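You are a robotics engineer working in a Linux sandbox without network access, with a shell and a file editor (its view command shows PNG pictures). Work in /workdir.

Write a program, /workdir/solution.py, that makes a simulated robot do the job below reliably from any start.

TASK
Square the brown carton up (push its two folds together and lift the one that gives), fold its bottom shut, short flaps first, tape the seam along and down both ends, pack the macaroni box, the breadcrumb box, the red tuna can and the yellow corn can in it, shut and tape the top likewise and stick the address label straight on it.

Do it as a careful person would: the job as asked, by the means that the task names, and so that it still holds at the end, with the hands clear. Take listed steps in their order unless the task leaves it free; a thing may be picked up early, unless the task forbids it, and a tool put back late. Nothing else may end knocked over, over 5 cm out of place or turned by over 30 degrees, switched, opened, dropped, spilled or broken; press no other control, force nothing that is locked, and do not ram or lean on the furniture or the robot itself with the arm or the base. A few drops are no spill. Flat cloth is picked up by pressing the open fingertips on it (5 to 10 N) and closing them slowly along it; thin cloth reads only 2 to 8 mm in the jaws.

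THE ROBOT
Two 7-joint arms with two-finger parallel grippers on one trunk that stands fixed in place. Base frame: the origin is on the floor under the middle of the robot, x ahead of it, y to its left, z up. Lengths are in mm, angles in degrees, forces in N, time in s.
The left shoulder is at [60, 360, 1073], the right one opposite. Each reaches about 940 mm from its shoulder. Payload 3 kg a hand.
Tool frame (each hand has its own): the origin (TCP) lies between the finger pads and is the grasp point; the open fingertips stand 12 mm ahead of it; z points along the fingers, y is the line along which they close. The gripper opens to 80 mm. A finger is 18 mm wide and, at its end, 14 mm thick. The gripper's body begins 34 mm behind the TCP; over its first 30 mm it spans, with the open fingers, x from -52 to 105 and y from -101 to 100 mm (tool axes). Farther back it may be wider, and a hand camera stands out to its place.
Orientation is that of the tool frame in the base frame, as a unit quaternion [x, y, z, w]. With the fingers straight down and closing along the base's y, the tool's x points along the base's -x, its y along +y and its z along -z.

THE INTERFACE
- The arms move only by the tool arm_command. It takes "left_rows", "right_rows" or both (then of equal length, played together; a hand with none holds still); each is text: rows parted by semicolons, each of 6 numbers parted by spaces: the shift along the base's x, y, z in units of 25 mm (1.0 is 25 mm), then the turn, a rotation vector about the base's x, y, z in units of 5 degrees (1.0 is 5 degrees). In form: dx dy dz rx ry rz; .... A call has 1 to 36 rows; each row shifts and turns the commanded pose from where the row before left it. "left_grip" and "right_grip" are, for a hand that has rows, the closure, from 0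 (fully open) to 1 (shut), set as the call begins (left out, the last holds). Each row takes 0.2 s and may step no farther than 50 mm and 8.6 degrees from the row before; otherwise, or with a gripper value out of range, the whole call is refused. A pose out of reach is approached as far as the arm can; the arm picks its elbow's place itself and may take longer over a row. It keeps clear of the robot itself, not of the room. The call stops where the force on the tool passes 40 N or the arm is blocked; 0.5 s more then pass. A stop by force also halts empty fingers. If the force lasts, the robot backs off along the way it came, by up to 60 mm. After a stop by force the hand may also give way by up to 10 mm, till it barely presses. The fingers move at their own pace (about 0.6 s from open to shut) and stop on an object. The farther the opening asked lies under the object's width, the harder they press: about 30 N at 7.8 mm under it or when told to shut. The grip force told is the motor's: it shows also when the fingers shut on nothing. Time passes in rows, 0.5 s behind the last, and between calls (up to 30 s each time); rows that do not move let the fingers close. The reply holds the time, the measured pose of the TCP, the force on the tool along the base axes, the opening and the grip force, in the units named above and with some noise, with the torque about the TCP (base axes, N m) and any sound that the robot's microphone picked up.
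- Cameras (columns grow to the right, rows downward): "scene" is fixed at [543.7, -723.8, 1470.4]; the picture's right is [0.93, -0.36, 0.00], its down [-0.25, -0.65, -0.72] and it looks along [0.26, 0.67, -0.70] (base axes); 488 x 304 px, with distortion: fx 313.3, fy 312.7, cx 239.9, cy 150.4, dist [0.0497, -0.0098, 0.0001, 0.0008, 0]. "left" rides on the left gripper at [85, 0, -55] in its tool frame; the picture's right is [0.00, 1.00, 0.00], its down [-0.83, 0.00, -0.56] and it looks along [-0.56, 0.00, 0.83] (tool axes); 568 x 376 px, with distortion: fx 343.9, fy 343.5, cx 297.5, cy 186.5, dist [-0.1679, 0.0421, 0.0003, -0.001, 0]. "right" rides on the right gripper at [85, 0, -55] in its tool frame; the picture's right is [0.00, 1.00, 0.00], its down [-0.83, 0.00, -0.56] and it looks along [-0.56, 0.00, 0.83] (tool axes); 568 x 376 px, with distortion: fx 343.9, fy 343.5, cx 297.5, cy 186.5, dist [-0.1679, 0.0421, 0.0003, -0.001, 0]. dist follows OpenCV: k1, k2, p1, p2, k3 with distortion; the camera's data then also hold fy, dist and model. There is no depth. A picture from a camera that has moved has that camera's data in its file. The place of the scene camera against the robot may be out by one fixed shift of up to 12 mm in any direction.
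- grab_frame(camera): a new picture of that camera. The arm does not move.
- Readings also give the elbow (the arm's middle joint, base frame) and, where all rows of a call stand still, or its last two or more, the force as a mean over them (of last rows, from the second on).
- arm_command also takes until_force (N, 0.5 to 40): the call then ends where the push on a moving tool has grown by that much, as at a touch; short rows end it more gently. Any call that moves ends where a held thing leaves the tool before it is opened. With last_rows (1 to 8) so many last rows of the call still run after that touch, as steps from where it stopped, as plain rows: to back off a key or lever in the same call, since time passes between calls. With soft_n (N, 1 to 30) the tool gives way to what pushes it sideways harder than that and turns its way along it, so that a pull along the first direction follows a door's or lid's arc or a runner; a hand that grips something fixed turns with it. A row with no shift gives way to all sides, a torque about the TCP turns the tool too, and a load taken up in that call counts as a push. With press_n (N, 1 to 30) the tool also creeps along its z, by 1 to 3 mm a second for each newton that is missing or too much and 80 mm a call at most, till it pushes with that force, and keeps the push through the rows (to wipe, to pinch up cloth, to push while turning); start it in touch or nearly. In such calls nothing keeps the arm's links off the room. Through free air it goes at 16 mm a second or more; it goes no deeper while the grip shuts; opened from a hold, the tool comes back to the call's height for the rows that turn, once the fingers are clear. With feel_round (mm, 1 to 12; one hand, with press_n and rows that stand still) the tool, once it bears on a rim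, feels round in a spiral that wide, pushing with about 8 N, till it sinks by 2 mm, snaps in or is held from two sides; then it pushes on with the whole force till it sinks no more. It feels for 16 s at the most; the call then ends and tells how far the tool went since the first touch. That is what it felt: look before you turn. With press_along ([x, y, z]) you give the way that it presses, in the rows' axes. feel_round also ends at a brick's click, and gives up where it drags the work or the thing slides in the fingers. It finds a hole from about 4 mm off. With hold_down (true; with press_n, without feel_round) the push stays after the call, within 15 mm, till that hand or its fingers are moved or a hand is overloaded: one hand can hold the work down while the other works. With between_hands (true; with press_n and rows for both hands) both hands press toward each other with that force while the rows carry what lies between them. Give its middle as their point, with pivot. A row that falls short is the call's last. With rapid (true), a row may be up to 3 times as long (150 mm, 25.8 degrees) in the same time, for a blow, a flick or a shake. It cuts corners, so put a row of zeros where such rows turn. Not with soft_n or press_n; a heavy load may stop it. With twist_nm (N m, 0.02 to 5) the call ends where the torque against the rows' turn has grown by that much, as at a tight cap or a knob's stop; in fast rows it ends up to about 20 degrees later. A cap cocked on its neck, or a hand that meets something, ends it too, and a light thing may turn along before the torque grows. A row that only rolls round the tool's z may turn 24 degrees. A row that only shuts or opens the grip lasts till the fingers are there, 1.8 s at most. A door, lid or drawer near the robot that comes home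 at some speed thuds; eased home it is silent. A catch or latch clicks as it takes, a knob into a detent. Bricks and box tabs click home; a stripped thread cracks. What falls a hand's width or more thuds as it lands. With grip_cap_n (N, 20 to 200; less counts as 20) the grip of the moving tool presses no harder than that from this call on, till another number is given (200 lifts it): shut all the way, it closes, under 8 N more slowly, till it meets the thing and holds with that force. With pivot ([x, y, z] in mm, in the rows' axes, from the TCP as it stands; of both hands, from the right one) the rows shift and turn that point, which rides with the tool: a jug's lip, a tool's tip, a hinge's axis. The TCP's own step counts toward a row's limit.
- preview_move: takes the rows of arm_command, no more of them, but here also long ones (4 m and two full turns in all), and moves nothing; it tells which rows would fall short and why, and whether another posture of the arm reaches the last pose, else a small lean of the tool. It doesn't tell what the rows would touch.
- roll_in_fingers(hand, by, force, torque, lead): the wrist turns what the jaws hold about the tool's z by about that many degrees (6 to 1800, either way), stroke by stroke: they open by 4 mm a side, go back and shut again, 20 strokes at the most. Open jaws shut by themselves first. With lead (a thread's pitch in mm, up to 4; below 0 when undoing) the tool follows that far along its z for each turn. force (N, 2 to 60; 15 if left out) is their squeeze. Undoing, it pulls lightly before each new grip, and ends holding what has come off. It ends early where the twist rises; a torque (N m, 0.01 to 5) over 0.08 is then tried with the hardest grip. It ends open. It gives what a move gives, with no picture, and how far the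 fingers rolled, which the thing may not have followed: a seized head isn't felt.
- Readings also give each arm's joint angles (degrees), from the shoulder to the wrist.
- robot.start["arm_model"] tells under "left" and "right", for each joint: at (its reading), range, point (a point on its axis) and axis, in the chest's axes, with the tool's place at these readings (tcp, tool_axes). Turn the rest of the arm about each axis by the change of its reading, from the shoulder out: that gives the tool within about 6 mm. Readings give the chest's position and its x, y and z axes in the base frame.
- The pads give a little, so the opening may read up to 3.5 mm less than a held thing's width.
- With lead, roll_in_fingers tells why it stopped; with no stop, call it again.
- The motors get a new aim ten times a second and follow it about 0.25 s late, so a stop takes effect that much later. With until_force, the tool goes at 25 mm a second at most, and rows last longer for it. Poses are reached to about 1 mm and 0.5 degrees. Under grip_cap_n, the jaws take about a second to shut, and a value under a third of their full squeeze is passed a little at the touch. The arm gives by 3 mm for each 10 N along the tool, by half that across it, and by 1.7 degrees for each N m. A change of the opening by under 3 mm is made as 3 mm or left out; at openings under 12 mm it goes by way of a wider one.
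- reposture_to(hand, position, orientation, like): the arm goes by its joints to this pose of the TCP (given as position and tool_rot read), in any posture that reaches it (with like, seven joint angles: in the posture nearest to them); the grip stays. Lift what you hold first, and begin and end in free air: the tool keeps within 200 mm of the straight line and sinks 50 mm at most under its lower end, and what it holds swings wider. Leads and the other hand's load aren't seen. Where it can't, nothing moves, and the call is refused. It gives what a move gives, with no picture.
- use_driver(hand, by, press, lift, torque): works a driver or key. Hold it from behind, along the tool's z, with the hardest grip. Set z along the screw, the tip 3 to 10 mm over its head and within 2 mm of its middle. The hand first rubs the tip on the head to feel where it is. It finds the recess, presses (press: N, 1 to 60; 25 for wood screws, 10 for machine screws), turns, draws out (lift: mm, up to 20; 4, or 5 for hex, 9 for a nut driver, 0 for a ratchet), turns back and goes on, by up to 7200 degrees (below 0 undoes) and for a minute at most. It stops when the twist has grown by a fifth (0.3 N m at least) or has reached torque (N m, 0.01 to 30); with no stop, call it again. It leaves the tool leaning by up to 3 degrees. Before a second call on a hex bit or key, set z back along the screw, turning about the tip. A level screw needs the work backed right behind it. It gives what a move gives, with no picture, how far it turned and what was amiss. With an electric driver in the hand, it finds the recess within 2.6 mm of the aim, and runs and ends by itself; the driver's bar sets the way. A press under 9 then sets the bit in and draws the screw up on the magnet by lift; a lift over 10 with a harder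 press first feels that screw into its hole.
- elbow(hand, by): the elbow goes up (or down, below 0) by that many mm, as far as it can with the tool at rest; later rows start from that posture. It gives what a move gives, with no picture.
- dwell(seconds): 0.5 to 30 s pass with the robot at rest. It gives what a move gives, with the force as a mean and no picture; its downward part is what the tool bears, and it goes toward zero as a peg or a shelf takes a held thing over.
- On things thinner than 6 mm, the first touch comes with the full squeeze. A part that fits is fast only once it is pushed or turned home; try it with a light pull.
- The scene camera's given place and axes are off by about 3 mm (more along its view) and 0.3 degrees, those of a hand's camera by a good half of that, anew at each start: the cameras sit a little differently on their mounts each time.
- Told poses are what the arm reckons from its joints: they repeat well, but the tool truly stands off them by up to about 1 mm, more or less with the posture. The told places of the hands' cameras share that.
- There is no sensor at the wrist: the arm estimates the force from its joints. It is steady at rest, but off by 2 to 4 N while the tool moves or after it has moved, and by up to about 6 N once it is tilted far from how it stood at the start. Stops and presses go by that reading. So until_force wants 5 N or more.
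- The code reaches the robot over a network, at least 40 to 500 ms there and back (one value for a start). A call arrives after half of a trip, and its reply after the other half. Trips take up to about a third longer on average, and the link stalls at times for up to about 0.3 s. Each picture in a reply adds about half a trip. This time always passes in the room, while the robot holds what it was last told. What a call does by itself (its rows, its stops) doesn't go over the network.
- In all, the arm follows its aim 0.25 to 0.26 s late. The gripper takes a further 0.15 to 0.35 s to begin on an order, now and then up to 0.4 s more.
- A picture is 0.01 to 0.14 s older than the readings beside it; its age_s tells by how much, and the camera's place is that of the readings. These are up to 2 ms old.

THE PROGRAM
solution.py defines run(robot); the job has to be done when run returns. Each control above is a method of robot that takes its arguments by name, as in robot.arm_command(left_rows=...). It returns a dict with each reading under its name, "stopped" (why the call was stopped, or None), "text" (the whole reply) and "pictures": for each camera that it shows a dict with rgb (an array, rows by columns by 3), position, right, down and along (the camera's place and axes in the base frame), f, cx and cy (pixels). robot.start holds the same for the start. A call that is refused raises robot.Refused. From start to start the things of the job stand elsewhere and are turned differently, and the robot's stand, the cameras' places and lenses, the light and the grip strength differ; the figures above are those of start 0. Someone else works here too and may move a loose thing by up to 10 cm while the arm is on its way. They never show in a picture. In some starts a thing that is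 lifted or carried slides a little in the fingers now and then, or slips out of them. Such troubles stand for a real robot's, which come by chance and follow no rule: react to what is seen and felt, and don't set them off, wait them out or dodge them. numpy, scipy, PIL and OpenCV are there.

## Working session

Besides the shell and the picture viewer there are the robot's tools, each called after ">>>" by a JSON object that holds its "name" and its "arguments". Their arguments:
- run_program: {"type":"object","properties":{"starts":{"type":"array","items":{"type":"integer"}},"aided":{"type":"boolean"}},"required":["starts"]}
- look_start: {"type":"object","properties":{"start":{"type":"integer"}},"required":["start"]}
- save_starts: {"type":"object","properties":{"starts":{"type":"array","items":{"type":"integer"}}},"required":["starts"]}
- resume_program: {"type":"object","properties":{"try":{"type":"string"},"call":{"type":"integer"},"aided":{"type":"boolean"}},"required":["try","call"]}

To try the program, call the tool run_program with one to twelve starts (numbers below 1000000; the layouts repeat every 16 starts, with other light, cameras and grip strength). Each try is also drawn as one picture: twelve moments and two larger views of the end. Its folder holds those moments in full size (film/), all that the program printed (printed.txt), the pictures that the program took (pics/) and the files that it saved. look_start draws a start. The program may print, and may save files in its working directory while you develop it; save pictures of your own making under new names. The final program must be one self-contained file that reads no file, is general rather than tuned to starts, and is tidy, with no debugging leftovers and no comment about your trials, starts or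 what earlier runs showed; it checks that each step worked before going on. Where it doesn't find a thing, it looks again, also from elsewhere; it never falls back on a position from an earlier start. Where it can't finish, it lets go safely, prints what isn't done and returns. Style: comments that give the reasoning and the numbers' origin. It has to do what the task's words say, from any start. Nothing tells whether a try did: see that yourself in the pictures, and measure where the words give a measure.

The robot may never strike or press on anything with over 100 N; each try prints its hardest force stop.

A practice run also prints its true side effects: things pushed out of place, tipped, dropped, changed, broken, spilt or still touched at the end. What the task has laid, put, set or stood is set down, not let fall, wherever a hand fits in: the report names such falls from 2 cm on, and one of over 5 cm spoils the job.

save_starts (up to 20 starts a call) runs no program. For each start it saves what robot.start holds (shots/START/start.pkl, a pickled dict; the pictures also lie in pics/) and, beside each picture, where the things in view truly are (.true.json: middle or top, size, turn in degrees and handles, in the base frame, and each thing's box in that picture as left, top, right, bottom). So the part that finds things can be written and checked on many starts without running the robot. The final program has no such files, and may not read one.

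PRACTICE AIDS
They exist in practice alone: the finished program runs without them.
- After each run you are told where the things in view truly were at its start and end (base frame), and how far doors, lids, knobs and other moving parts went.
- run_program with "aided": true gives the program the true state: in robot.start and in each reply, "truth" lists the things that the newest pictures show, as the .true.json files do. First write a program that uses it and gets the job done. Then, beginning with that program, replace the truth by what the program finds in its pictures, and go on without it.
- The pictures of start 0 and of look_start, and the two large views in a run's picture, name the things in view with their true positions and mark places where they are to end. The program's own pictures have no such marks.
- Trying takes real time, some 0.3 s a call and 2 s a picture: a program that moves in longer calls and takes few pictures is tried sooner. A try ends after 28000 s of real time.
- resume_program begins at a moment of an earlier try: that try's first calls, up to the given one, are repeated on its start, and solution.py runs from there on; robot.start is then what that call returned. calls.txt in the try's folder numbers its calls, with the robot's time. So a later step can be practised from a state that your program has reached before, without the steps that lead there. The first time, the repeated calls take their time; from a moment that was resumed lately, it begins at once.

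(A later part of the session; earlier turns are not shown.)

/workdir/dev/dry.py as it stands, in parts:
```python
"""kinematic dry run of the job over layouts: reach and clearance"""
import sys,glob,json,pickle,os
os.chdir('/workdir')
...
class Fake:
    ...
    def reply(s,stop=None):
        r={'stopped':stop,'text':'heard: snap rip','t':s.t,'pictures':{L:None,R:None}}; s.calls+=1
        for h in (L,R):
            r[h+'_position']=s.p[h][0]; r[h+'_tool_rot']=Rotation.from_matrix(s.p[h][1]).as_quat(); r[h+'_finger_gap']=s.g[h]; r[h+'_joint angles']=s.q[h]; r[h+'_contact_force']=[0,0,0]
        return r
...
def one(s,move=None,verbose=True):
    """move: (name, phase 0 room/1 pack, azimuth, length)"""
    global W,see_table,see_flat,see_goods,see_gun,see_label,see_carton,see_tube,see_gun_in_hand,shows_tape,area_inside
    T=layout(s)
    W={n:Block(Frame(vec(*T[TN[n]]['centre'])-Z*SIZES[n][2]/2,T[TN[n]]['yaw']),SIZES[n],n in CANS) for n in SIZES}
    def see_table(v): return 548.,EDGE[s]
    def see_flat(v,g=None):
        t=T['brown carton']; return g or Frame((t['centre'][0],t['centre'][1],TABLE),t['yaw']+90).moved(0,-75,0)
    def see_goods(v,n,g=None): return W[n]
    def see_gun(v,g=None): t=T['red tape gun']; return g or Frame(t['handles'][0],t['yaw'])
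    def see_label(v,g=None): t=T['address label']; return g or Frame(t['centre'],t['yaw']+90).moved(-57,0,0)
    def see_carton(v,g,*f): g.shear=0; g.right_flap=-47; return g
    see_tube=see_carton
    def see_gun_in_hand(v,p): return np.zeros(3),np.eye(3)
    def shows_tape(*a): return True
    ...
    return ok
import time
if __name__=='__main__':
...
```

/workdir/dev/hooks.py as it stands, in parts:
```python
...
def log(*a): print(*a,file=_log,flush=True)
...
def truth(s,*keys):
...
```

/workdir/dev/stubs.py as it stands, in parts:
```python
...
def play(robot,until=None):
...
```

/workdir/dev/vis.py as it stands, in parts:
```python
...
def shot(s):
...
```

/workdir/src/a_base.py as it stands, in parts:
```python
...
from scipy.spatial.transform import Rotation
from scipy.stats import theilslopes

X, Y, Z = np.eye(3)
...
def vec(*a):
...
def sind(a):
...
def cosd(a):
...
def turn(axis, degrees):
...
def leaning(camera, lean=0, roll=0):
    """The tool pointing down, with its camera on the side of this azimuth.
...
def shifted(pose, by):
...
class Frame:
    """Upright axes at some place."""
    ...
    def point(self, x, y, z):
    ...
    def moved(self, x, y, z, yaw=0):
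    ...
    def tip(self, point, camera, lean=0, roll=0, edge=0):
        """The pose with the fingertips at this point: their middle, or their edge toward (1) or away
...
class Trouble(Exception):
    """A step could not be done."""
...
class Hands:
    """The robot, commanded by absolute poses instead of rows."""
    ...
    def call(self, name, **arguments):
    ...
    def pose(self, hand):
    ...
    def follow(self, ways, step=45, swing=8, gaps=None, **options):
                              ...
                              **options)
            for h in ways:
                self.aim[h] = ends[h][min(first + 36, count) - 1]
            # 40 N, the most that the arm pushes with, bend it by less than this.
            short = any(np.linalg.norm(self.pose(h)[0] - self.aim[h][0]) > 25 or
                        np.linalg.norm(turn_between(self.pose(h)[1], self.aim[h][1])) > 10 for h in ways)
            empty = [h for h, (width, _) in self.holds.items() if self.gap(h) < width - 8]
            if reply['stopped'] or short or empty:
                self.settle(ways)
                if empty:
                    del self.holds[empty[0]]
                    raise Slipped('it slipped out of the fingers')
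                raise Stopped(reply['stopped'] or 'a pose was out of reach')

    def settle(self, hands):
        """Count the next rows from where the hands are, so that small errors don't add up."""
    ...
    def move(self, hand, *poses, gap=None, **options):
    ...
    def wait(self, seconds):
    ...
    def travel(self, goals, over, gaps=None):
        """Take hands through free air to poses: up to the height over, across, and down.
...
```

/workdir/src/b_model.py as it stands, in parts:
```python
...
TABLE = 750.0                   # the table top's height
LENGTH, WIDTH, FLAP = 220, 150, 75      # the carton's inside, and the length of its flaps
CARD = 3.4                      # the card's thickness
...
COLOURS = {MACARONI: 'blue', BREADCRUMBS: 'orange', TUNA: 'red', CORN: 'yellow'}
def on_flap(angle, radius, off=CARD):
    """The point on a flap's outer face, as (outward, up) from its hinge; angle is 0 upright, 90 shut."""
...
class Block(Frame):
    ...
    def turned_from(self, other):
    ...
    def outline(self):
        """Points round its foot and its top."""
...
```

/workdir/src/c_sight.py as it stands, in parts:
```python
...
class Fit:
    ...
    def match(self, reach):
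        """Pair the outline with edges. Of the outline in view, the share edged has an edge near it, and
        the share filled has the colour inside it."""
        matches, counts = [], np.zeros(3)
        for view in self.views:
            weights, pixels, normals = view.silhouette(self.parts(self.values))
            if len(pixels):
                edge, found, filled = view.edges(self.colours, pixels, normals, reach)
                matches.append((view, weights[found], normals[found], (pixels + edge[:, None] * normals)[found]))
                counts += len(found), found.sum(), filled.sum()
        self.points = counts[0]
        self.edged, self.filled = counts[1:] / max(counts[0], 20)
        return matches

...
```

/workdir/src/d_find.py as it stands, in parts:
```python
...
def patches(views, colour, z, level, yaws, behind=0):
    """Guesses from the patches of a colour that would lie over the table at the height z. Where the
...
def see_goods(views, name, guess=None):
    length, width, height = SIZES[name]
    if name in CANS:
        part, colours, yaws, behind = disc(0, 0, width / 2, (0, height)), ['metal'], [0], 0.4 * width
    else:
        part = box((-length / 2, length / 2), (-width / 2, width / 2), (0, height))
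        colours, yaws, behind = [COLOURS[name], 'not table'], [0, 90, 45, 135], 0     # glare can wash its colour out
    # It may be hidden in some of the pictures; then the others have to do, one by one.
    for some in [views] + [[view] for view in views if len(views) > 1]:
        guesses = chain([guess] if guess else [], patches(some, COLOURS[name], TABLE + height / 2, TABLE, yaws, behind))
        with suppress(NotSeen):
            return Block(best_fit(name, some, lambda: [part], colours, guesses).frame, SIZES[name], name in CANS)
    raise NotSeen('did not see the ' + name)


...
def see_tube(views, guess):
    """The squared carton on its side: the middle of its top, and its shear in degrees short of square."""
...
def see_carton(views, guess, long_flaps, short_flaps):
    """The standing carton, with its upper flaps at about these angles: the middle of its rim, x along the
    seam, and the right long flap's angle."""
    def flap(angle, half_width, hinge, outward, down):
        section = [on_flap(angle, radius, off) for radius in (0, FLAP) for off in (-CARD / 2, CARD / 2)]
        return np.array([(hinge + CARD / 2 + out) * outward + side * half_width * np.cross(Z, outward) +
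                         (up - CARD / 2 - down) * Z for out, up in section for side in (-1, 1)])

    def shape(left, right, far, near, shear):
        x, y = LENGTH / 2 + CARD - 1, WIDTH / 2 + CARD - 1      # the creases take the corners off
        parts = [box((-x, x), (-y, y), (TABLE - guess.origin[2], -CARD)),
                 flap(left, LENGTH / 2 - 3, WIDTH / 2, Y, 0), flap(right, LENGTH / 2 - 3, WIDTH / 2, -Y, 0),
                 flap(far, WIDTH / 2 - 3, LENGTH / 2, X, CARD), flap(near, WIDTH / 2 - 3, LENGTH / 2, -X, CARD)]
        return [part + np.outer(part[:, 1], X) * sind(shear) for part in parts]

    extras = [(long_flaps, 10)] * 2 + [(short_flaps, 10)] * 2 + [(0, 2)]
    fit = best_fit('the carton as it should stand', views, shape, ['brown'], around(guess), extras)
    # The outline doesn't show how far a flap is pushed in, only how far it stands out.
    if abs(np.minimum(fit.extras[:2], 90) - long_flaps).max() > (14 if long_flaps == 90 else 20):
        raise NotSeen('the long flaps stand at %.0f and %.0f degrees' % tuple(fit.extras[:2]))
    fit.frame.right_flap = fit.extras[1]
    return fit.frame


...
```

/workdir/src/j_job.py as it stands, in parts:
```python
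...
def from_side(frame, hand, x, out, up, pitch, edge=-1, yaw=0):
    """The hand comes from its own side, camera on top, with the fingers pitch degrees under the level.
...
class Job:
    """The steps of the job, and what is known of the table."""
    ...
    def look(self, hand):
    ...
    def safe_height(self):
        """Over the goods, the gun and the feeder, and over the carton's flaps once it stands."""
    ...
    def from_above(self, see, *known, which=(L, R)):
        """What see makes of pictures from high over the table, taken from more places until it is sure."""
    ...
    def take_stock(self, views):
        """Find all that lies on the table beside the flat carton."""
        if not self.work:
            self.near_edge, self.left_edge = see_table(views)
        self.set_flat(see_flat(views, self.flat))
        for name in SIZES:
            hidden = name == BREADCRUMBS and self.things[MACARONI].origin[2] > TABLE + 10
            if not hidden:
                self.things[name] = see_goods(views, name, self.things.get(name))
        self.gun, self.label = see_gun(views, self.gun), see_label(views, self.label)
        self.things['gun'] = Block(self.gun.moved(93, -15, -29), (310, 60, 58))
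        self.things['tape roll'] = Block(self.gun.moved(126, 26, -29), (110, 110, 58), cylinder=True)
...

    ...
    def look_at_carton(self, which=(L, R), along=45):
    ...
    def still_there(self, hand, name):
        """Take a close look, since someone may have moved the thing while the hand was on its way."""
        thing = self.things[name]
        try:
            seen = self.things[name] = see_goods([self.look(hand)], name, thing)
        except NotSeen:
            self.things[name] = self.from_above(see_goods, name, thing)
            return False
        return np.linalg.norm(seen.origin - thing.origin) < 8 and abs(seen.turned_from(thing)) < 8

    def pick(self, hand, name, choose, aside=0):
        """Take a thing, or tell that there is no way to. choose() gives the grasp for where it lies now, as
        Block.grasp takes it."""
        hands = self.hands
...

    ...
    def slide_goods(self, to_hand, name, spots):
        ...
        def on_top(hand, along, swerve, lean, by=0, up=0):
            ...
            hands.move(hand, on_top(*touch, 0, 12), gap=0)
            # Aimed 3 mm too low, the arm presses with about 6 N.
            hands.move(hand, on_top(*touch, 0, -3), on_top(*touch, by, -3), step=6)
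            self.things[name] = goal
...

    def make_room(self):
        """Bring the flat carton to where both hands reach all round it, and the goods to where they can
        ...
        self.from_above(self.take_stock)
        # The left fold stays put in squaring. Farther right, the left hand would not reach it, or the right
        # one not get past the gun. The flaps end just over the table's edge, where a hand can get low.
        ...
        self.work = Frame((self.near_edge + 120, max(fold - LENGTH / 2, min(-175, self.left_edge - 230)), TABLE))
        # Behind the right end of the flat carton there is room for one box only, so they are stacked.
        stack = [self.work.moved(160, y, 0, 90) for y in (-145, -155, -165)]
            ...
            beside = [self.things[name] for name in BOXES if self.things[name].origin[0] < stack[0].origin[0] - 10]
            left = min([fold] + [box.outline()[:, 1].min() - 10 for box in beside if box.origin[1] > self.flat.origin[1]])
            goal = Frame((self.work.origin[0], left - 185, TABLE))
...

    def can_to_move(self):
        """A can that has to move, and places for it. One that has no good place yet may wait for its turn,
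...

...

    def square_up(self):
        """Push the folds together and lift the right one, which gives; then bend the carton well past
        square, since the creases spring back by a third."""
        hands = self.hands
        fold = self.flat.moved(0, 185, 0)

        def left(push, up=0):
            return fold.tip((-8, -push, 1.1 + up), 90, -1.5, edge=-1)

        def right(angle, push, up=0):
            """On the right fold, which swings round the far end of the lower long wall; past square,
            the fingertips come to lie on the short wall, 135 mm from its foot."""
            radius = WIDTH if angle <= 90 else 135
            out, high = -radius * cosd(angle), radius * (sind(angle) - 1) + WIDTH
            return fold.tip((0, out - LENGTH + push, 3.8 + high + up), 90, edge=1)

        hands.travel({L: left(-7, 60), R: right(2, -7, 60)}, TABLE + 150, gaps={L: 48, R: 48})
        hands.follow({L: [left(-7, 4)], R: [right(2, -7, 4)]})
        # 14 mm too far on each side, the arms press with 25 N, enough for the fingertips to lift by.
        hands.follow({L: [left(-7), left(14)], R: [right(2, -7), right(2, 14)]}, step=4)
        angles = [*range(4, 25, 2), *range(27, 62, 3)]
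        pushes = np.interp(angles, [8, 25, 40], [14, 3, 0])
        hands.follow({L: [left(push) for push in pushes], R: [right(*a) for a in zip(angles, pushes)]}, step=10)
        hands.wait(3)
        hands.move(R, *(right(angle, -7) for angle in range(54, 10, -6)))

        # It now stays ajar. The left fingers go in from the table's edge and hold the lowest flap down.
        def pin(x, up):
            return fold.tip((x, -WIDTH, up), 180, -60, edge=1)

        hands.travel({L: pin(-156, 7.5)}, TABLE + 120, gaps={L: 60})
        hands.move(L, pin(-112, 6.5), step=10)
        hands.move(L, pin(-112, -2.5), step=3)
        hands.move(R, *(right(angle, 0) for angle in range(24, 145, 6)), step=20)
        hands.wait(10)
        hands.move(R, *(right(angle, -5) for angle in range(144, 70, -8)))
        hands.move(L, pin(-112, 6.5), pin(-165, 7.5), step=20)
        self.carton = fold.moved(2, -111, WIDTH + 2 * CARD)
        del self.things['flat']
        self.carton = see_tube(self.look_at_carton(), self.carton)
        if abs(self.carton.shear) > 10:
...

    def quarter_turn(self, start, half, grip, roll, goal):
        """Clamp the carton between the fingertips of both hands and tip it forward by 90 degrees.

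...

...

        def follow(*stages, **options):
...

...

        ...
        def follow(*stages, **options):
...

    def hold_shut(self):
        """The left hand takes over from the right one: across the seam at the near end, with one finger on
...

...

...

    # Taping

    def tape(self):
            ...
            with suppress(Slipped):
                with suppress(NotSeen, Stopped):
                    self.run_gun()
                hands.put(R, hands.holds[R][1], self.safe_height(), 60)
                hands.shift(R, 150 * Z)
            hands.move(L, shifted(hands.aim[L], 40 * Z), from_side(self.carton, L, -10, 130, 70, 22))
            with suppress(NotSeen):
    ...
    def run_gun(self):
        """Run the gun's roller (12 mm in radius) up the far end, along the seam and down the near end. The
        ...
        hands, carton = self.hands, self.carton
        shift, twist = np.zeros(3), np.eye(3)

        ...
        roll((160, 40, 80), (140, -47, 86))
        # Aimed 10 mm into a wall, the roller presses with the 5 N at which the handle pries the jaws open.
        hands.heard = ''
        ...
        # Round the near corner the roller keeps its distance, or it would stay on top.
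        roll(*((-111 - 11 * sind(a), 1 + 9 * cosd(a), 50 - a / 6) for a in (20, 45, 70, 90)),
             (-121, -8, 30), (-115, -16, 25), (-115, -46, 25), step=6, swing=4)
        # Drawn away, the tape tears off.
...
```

```bash
cd /workdir; cp src/d_find.py /tmp/d_before.py; python3 - <<'E'
s=open('src/j_job.py').read()
# still_there
a=s.index("        thing = self.things[name]\n        try:\n            seen = self.things[name] = see_goods([self.look"); b=s.index("    def pick(self")
s=s[:a]+'''        thing = self.things[name]
        with suppress(NotSeen):
            seen = see_goods([self.look(hand)], name, thing)
            if np.linalg.norm(seen.origin - thing.origin) < 8 and abs(seen.turned_from(thing)) < 8:
                self.things[name] = seen
                return True
        self.things[name] = self.from_above(see_goods, name, thing)
        return False

'''+s[b:]
s=s.replace("""            # Aimed 3 mm too low, the arm presses with about 6 N.
            hands.move(hand, on_top(*touch, 0, -3), on_top(*touch, by, -3), step=6)""","""            # Aimed 6 mm too low, the arm presses with about 10 N.
            hands.move(hand, on_top(*touch, 0, -6), on_top(*touch, by, -6), step=6)""")
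# make_room
a=s.index("        # The left fold stays put in squaring."); b=s.index("        # Behind the right end of the flat")
s=s[:a]+'''        if not self.work:
            self.choose_places()
'''+s[b:]
s=s.replace("left = min([fold] + [box","left = min([self.fold.origin[1]] + [box")
s=s.replace("    def can_to_move(self):",'''    def choose_places(self):
        """The carton stays as far right as it lies, away from the feeder, with its flaps ending just over the
        table's edge, where a hand can get low."""
        x, roll = self.near_edge + 120, self.things['tape roll'].outline()[:, 1].max()
        fold = max(self.flat.origin[1] + 185, -160)         # the left hand reaches no farther
        # At first the right hand needs 45 mm between the flat carton, 370 mm wide, and the tape roll.
        self.fold = Frame((x, max(fold, roll + 415), TABLE))
        # Later the left hand has to reach down into the carton, and the cans need table beside it.
        self.work = Frame((x, max(max(fold, roll + 370) - LENGTH / 2, min(-175, self.left_edge - 230)), TABLE))

    def can_to_move(self):''')
# square_up
a=s.index("    def square_up(self):"); b=s.index("    def quarter_turn")
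s=s[:a]+'''    def square_up(self):
        """Push the folds together and lift the right one, which gives; then bend the carton well past
        square, since the creases spring back by a third."""
        for _ in range(3):
            if self.lift_fold():
                break
            self.make_room()
        else:
            raise Trouble('the fold would not rise')
        del self.things['flat']
        for seconds in (10, 20, 30):
            self.bend_past_square(seconds)
            self.carton = self.fold.moved(2, -111, WIDTH + 2 * CARD)
            with suppress(NotSeen):
                self.carton = see_tube(self.look_at_carton(), self.carton)
                if abs(self.carton.shear) < 6:
                    return
                self.fold = self.carton.moved(-2, 111 + WIDTH / 2 * sind(self.carton.shear), -WIDTH - 2 * CARD)
        raise Trouble('it would not stay square')

    def on_right_fold(self, angle, push=0, lower=0):
        """The right fold swings round the far end of the lower long wall. The fingers touch it this much
        above their tips; past square, the tips lie on the short wall, as far from the fold."""
        radius = WIDTH - lower * (angle > 90)
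        out, up = -radius * cosd(angle), radius * sind(angle) - lower * (angle <= 90)
        return self.fold.tip((0, out - LENGTH + push, 3.8 + up), 90, edge=1)

    def lift_fold(self):
        """Open the flat carton to 60 degrees between both hands, and tell whether it came along."""
        hands, right = self.hands, self.on_right_fold
        self.fold = self.flat.moved(0, 185, 0)

        def left(push, up=0):
            return self.fold.tip((-8, -push, 1.1 + up), 90, -1.5, edge=-1)

        hands.travel({L: left(-7, 60), R: right(2, -7, -60)}, TABLE + 150, gaps={L: 48, R: 48})
        hands.follow({L: [left(-7, 4)], R: [right(2, -7, -4)]})
        # 14 mm too far on each side, the arms press with 25 N, enough for the fingertips to lift by.
        hands.follow({L: [left(-7), left(14)], R: [right(2, -7), right(2, 14)]}, step=4)
        angles = [*range(4, 25, 2), *range(27, 61, 3)]
        pushes = np.interp(angles, [8, 25, 40], [14, 3, 0])
        hands.follow({L: [left(push) for push in pushes], R: [right(*a) for a in zip(angles, pushes)]}, step=10)
        # Its springing back holds the right hand 5 mm off its aim.
        if np.linalg.norm(hands.pose(R)[0] - hands.aim[R][0]) < 2.8:
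            hands.follow({h: [shifted(hands.aim[h], 50 * Z)] for h in (L, R)})
            return False
        # The right hand now passes over the tape roll, so the carton can go back toward it.
        self.fold = self.fold.moved(0, min(0, self.work.origin[1] + LENGTH / 2 - self.fold.origin[1]), 0)
        hands.follow({L: [left(0)], R: [right(60)]}, step=6)
        hands.wait(3)
        hands.move(R, *(right(angle, -7) for angle in range(54, 10, -6)))
        return True

    def bend_past_square(self, seconds):
        """The carton stays ajar by about 20 degrees. The left fingers go in from the table's edge and hold
        the lowest flap down, while the right ones push the short wall on until it stops, at 135 degrees."""
        hands, right = self.hands, self.on_right_fold

        def pin(x, up):
            return self.fold.tip((x, -WIDTH, up), 180, -60, edge=1)

        hands.travel({L: pin(-156, 7.5), R: right(14, -8, 10)}, self.safe_height(), gaps={L: 60, R: 48})
        hands.move(L, pin(-112, 6.5), step=10)
        hands.move(L, pin(-112, -2.5), step=3)
        hands.move(R, *(right(angle, 0, 15) for angle in range(18, 139, 6)), step=20)
        hands.wait(seconds)
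        hands.move(R, *(right(angle, -5, 15) for angle in range(132, 55, -8)))
        hands.move(L, pin(-112, 6.5), pin(-165, 7.5), step=20)

'''+s[b:]
# hold across the seam
a=s.index("    def hold_shut(self):"); b=s.index("    # Taping")
s=s[:a]+'''    def across_seam(self, angle, up=0):
        """The left hand at the near end, one finger on each long flap once its own has come down to 90."""
        out, high = on_flap(angle, 55)
        return from_side(self.carton, L, -70, WIDTH / 2 + out - 20, high + up, 40, yaw=40)

    def hold_shut(self):
        """The left hand takes over from the right one. Aimed 12 mm too low, it presses with about 18 N and
        so holds the carton still."""
        hands, carton, hold = self.hands, self.carton, self.across_seam
        hands.move(L, hold(45, 30), gap=62)
        hands.move(L, *(hold(angle) for angle in range(45, 91, 5)), hold(90, -12), step=8)
        hands.move(R, from_side(carton, R, 70, 26, 30, 36), from_side(carton, R, 70, 120, 80, 30), step=20)

'''+s[b:]
s=s.replace("hands.move(L, shifted(hands.aim[L], 40 * Z), from_side(self.carton, L, -10, 130, 70, 22))","hands.move(L, shifted(hands.aim[L], 85 * Z), from_side(self.carton, L, -10, 130, 85, 22), step=20)")
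s=s.replace("""                with suppress(NotSeen, Stopped):
                    self.run_gun()""","""                with suppress(Stopped):
                    self.run_gun()""")
a=s.index("        shift, twist = np.zeros(3), np.eye(3)"); b=s.index("        # Aimed 10 mm into a wall")
s=s[:a]+'''
        def roller(x, up, tilt, y=0):
            """The handle is tilted up from the level toward the robot. With the gun straight in the jaws,
            the roller is at (-188, -34, 0) in the tool's axes."""
            rot = carton.rot @ turn(Y, tilt - 90) @ leaning(90, 90)
            return carton.point(x, y, up) - rot @ vec(-188, -34, 0), rot

        def roll(*stages, **options):
            hands.move(R, *(roller(*stage) for stage in stages), **options)

        # The gun's weight can turn it in the jaws, which takes the roller up to 65 mm to the left. Brought
        # against the carton's right wall with its flat side, 29 mm from the middle, it turns back.
        wall = -WIDTH / 2 - CARD - 29
        hands.travel({R: roller(40, 50, 86, wall - 90)}, self.safe_height())
        hands.settle([R])
        roll((40, -25, 86, wall - 90), (40, -25, 86, wall - 70))
        roll((40, -25, 86, wall), (40, -25, 86, wall - 10), step=6)
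        roll((60, 45, 86, wall - 10), (160, 45, 80), (140, -47, 86), step=30)
'''+s[b:]
s=s.replace("        hands.settle([R])\n        roll((40, -25","        roll((40, -25")
s=s.replace("""        roll(*((-111 - 11 * sind(a), 1 + 9 * cosd(a), 50 - a / 6) for a in (20, 45, 70, 90)),
             (-121, -8, 30), (-115, -16, 25), (-115, -46, 25), step=6, swing=4)""","""        roll(*((-111 - (11 + WIDE) * sind(a), 1 + 9 * cosd(a), 50 - a / 6) for a in (20, 45, 70, 90)),
             (-121 - WIDE, -8, 30), (-115, -16, 25), (-115, -46, 25), step=6, swing=4)""")
open('src/j_job.py','w').write(s)
d=open('src/d_find.py').read()
a=d.index("def see_gun_in_hand"); b=d.index("def see_label")
d=d[:a]+d[b:]
d=d.replace("> (14 if long_flaps == 90 else 20):","> 22:")
d=d.replace("""        guesses = chain([guess] if guess else [], patches(some, COLOURS[name], TABLE + height / 2, TABLE, yaws, behind))
""","""        guesses = patches(some, COLOURS[name], TABLE + height / 2, TABLE, yaws, behind)
        if guess:
            guesses = chain([guess], (spot for spot in guesses if np.linalg.norm(spot.origin - guess.origin) < 160))
""")
open('src/d_find.py','w').write(d)
c=open('src/c_sight.py').read()
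c=c.replace("max(counts[0], 20)","max(counts[0], 30)")
open('src/c_sight.py','w').write(c)
b=open('src/a_base.py').read()
b=b.replace("from scipy.stats import theilslopes\n","").replace("""                self.settle(ways)
                if empty:""","""                self.settle((L, R) if reply['stopped'] else ways)       # a stop also ends the other hand's push
                if empty:""")
open('src/a_base.py','w').write(b)
E
cat > dev/h4.py <<'E'
# tape corner tolerance and straightening
_mv=Hands.move
def mv(s,hand,*poses,**k):
    import sys
    if sys._getframe(1).f_code.co_name=='roll':
        c=JOB[0].carton
        if k.get('swing')==4:
            for p in poses:
                _mv(s,hand,p,**k); q,rq=s.pose(hand); log('      roller',(q+rq@vec(-188,-34,0)-c.origin)@c.rot)
            return
        _mv(s,hand,*poses,**k)
        if len(poses)==2 and (k.get('step')==6 or not k) and abs(((s.pose(hand)[0]-c.origin)@c.rot)[1])>60:
            s.call('grab_frame',camera=R); q,rq=s.pose(hand)
            for t in s.shot['truth']:
                if 'gun' in t['name']: log('    GUN',t['yaw'],t['tilt'],(vec(*t['centre'])-q)@rq,(vec(*t['handles'][0])-q)@rq)
            truth(s,'brown carton')
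    else: _mv(s,hand,*poses,**k)
Hands.move=mv
JOB=[]
_i=Job.__init__
def ini(s,r): _i(s,r); JOB.append(s)
Job.__init__=ini
_st=shows_tape; WS=[6,12,18]; WIDE=WS.pop(0)
def shows_tape(*a):
    global WIDE
    log('SHOWS',WIDE,_st(*a))
    if not WS: return True
    WIDE=WS.pop(0); return False
def run(robot):
    job=play(robot,6)
E
sed -i 's/^import time$/import time; WIDE=4/; s/    def see_gun_in_hand.*//; s/see_gun_in_hand,//' dev/dry.py
python3 - <<'E'
d=open('/workdir/dev/dry.py').read()
d=d.replace("            r[h+'_position']=s.p[h][0];","            r[h+'_position']=s.p[h][0]+(4*Y if any(f.function=='lift_fold' for f in inspect.stack(0)[:6]) and not any(f.function=='travel' for f in inspect.stack(0)[:6]) else 0);").replace("import sys,glob","import inspect,sys,glob")
open('/workdir/dev/dry.py','w').write(d)
E
python3 dev/dry.py 4 0 | cut -c1-200; dev/b h4.py 41_4 s6
```

```text
layout 4  t840 336 64 cpu6 work [ 668. -194.] shif tuna >[676.   4.]; shif corn >[586.   4.]; slide [-55.  52.] y0 ; shif brea >[ 828. -349.]; shif maca >[ 828. -349.]
     make_room/shift_goods:233 left near tuna can 3 [676.   1. 781.]
     make_room/shift_goods:233 right near macaroni box 4 [ 829. -346.  779.]
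layout 0  t829 330 63 cpu6 work [ 668. -132.] shif corn >[586. 113.]; slide [-47.   2.] y-2 ; pull brea >[ 854. -339.]; shif brea >[ 828. -277.]; shif maca >[ 828. -277.]
041_start4 MARK s6 call 142 real 354
```

```bash
cd /workdir && ls && ls dev src && wc -l src/*.py && cat h4.py 2>/dev/null || cat dev/h4.py
```

```text
dev
pics
runs
shots
solution.py
src
start0
dev:
b
cam.py
dry.py
dry2.py
e1.py
e10.py
e2.py
e3.py
e4.py
e5.py
e6.py
e7.py
e8.py
e9.py
f1.py
f2.py
f3.py
f4.py
f5.py
f6.py
f7.py
f8.py
g1.py
g2.py
g3.py
g4.py
g5.py
g6.py
g7.py
g8.py
h1.py
h2.py
h3.py
h4.py
hooks.py
i1.py
i2.py
i3.py
i4.py
i5.py
i6.py
i7.py
kin.py
last
lay.py
lib0.py
lib1.py
mont.py
p.py
pf.py
rep.py
s
stubs.py
tab.py
vis.py

src:
a_base.py
b_model.py
c_sight.py
d_find.py
j_job.py
z_main.py
  319 src/a_base.py
   79 src/b_model.py
  217 src/c_sight.py
  154 src/d_find.py
  866 src/j_job.py
   12 src/z_main.py
 1647 total
# tape corner tolerance and straightening
_mv=Hands.move
def mv(s,hand,*poses,**k):
    import sys
    if sys._getframe(1).f_code.co_name=='roll':
        c=JOB[0].carton
        if k.get('swing')==4:
            for p in poses:
                _mv(s,hand,p,**k); q,rq=s.pose(hand); log('      roller',(q+rq@vec(-188,-34,0)-c.origin)@c.rot)
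            return
        _mv(s,hand,*poses,**k)
        if len(poses)==2 and (k.get('step')==6 or not k) and abs(((s.pose(hand)[0]-c.origin)@c.rot)[1])>60:
            s.call('grab_frame',camera=R); q,rq=s.pose(hand)
            for t in s.shot['truth']:
                if 'gun' in t['name']: log('    GUN',t['yaw'],t['tilt'],(vec(*t['centre'])-q)@rq,(vec(*t['handles'][0])-q)@rq)
            truth(s,'brown carton')
    else: _mv(s,hand,*poses,**k)
Hands.move=mv
JOB=[]
_i=Job.__init__
def ini(s,r): _i(s,r); JOB.append(s)
Job.__init__=ini
_st=shows_tape; WS=[6,12,18]; WIDE=WS.pop(0)
def shows_tape(*a):
    global WIDE
    log('SHOWS',WIDE,_st(*a))
    if not WS: return True
    WIDE=WS.pop(0); return False
def run(robot):
    job=play(robot,6)
```

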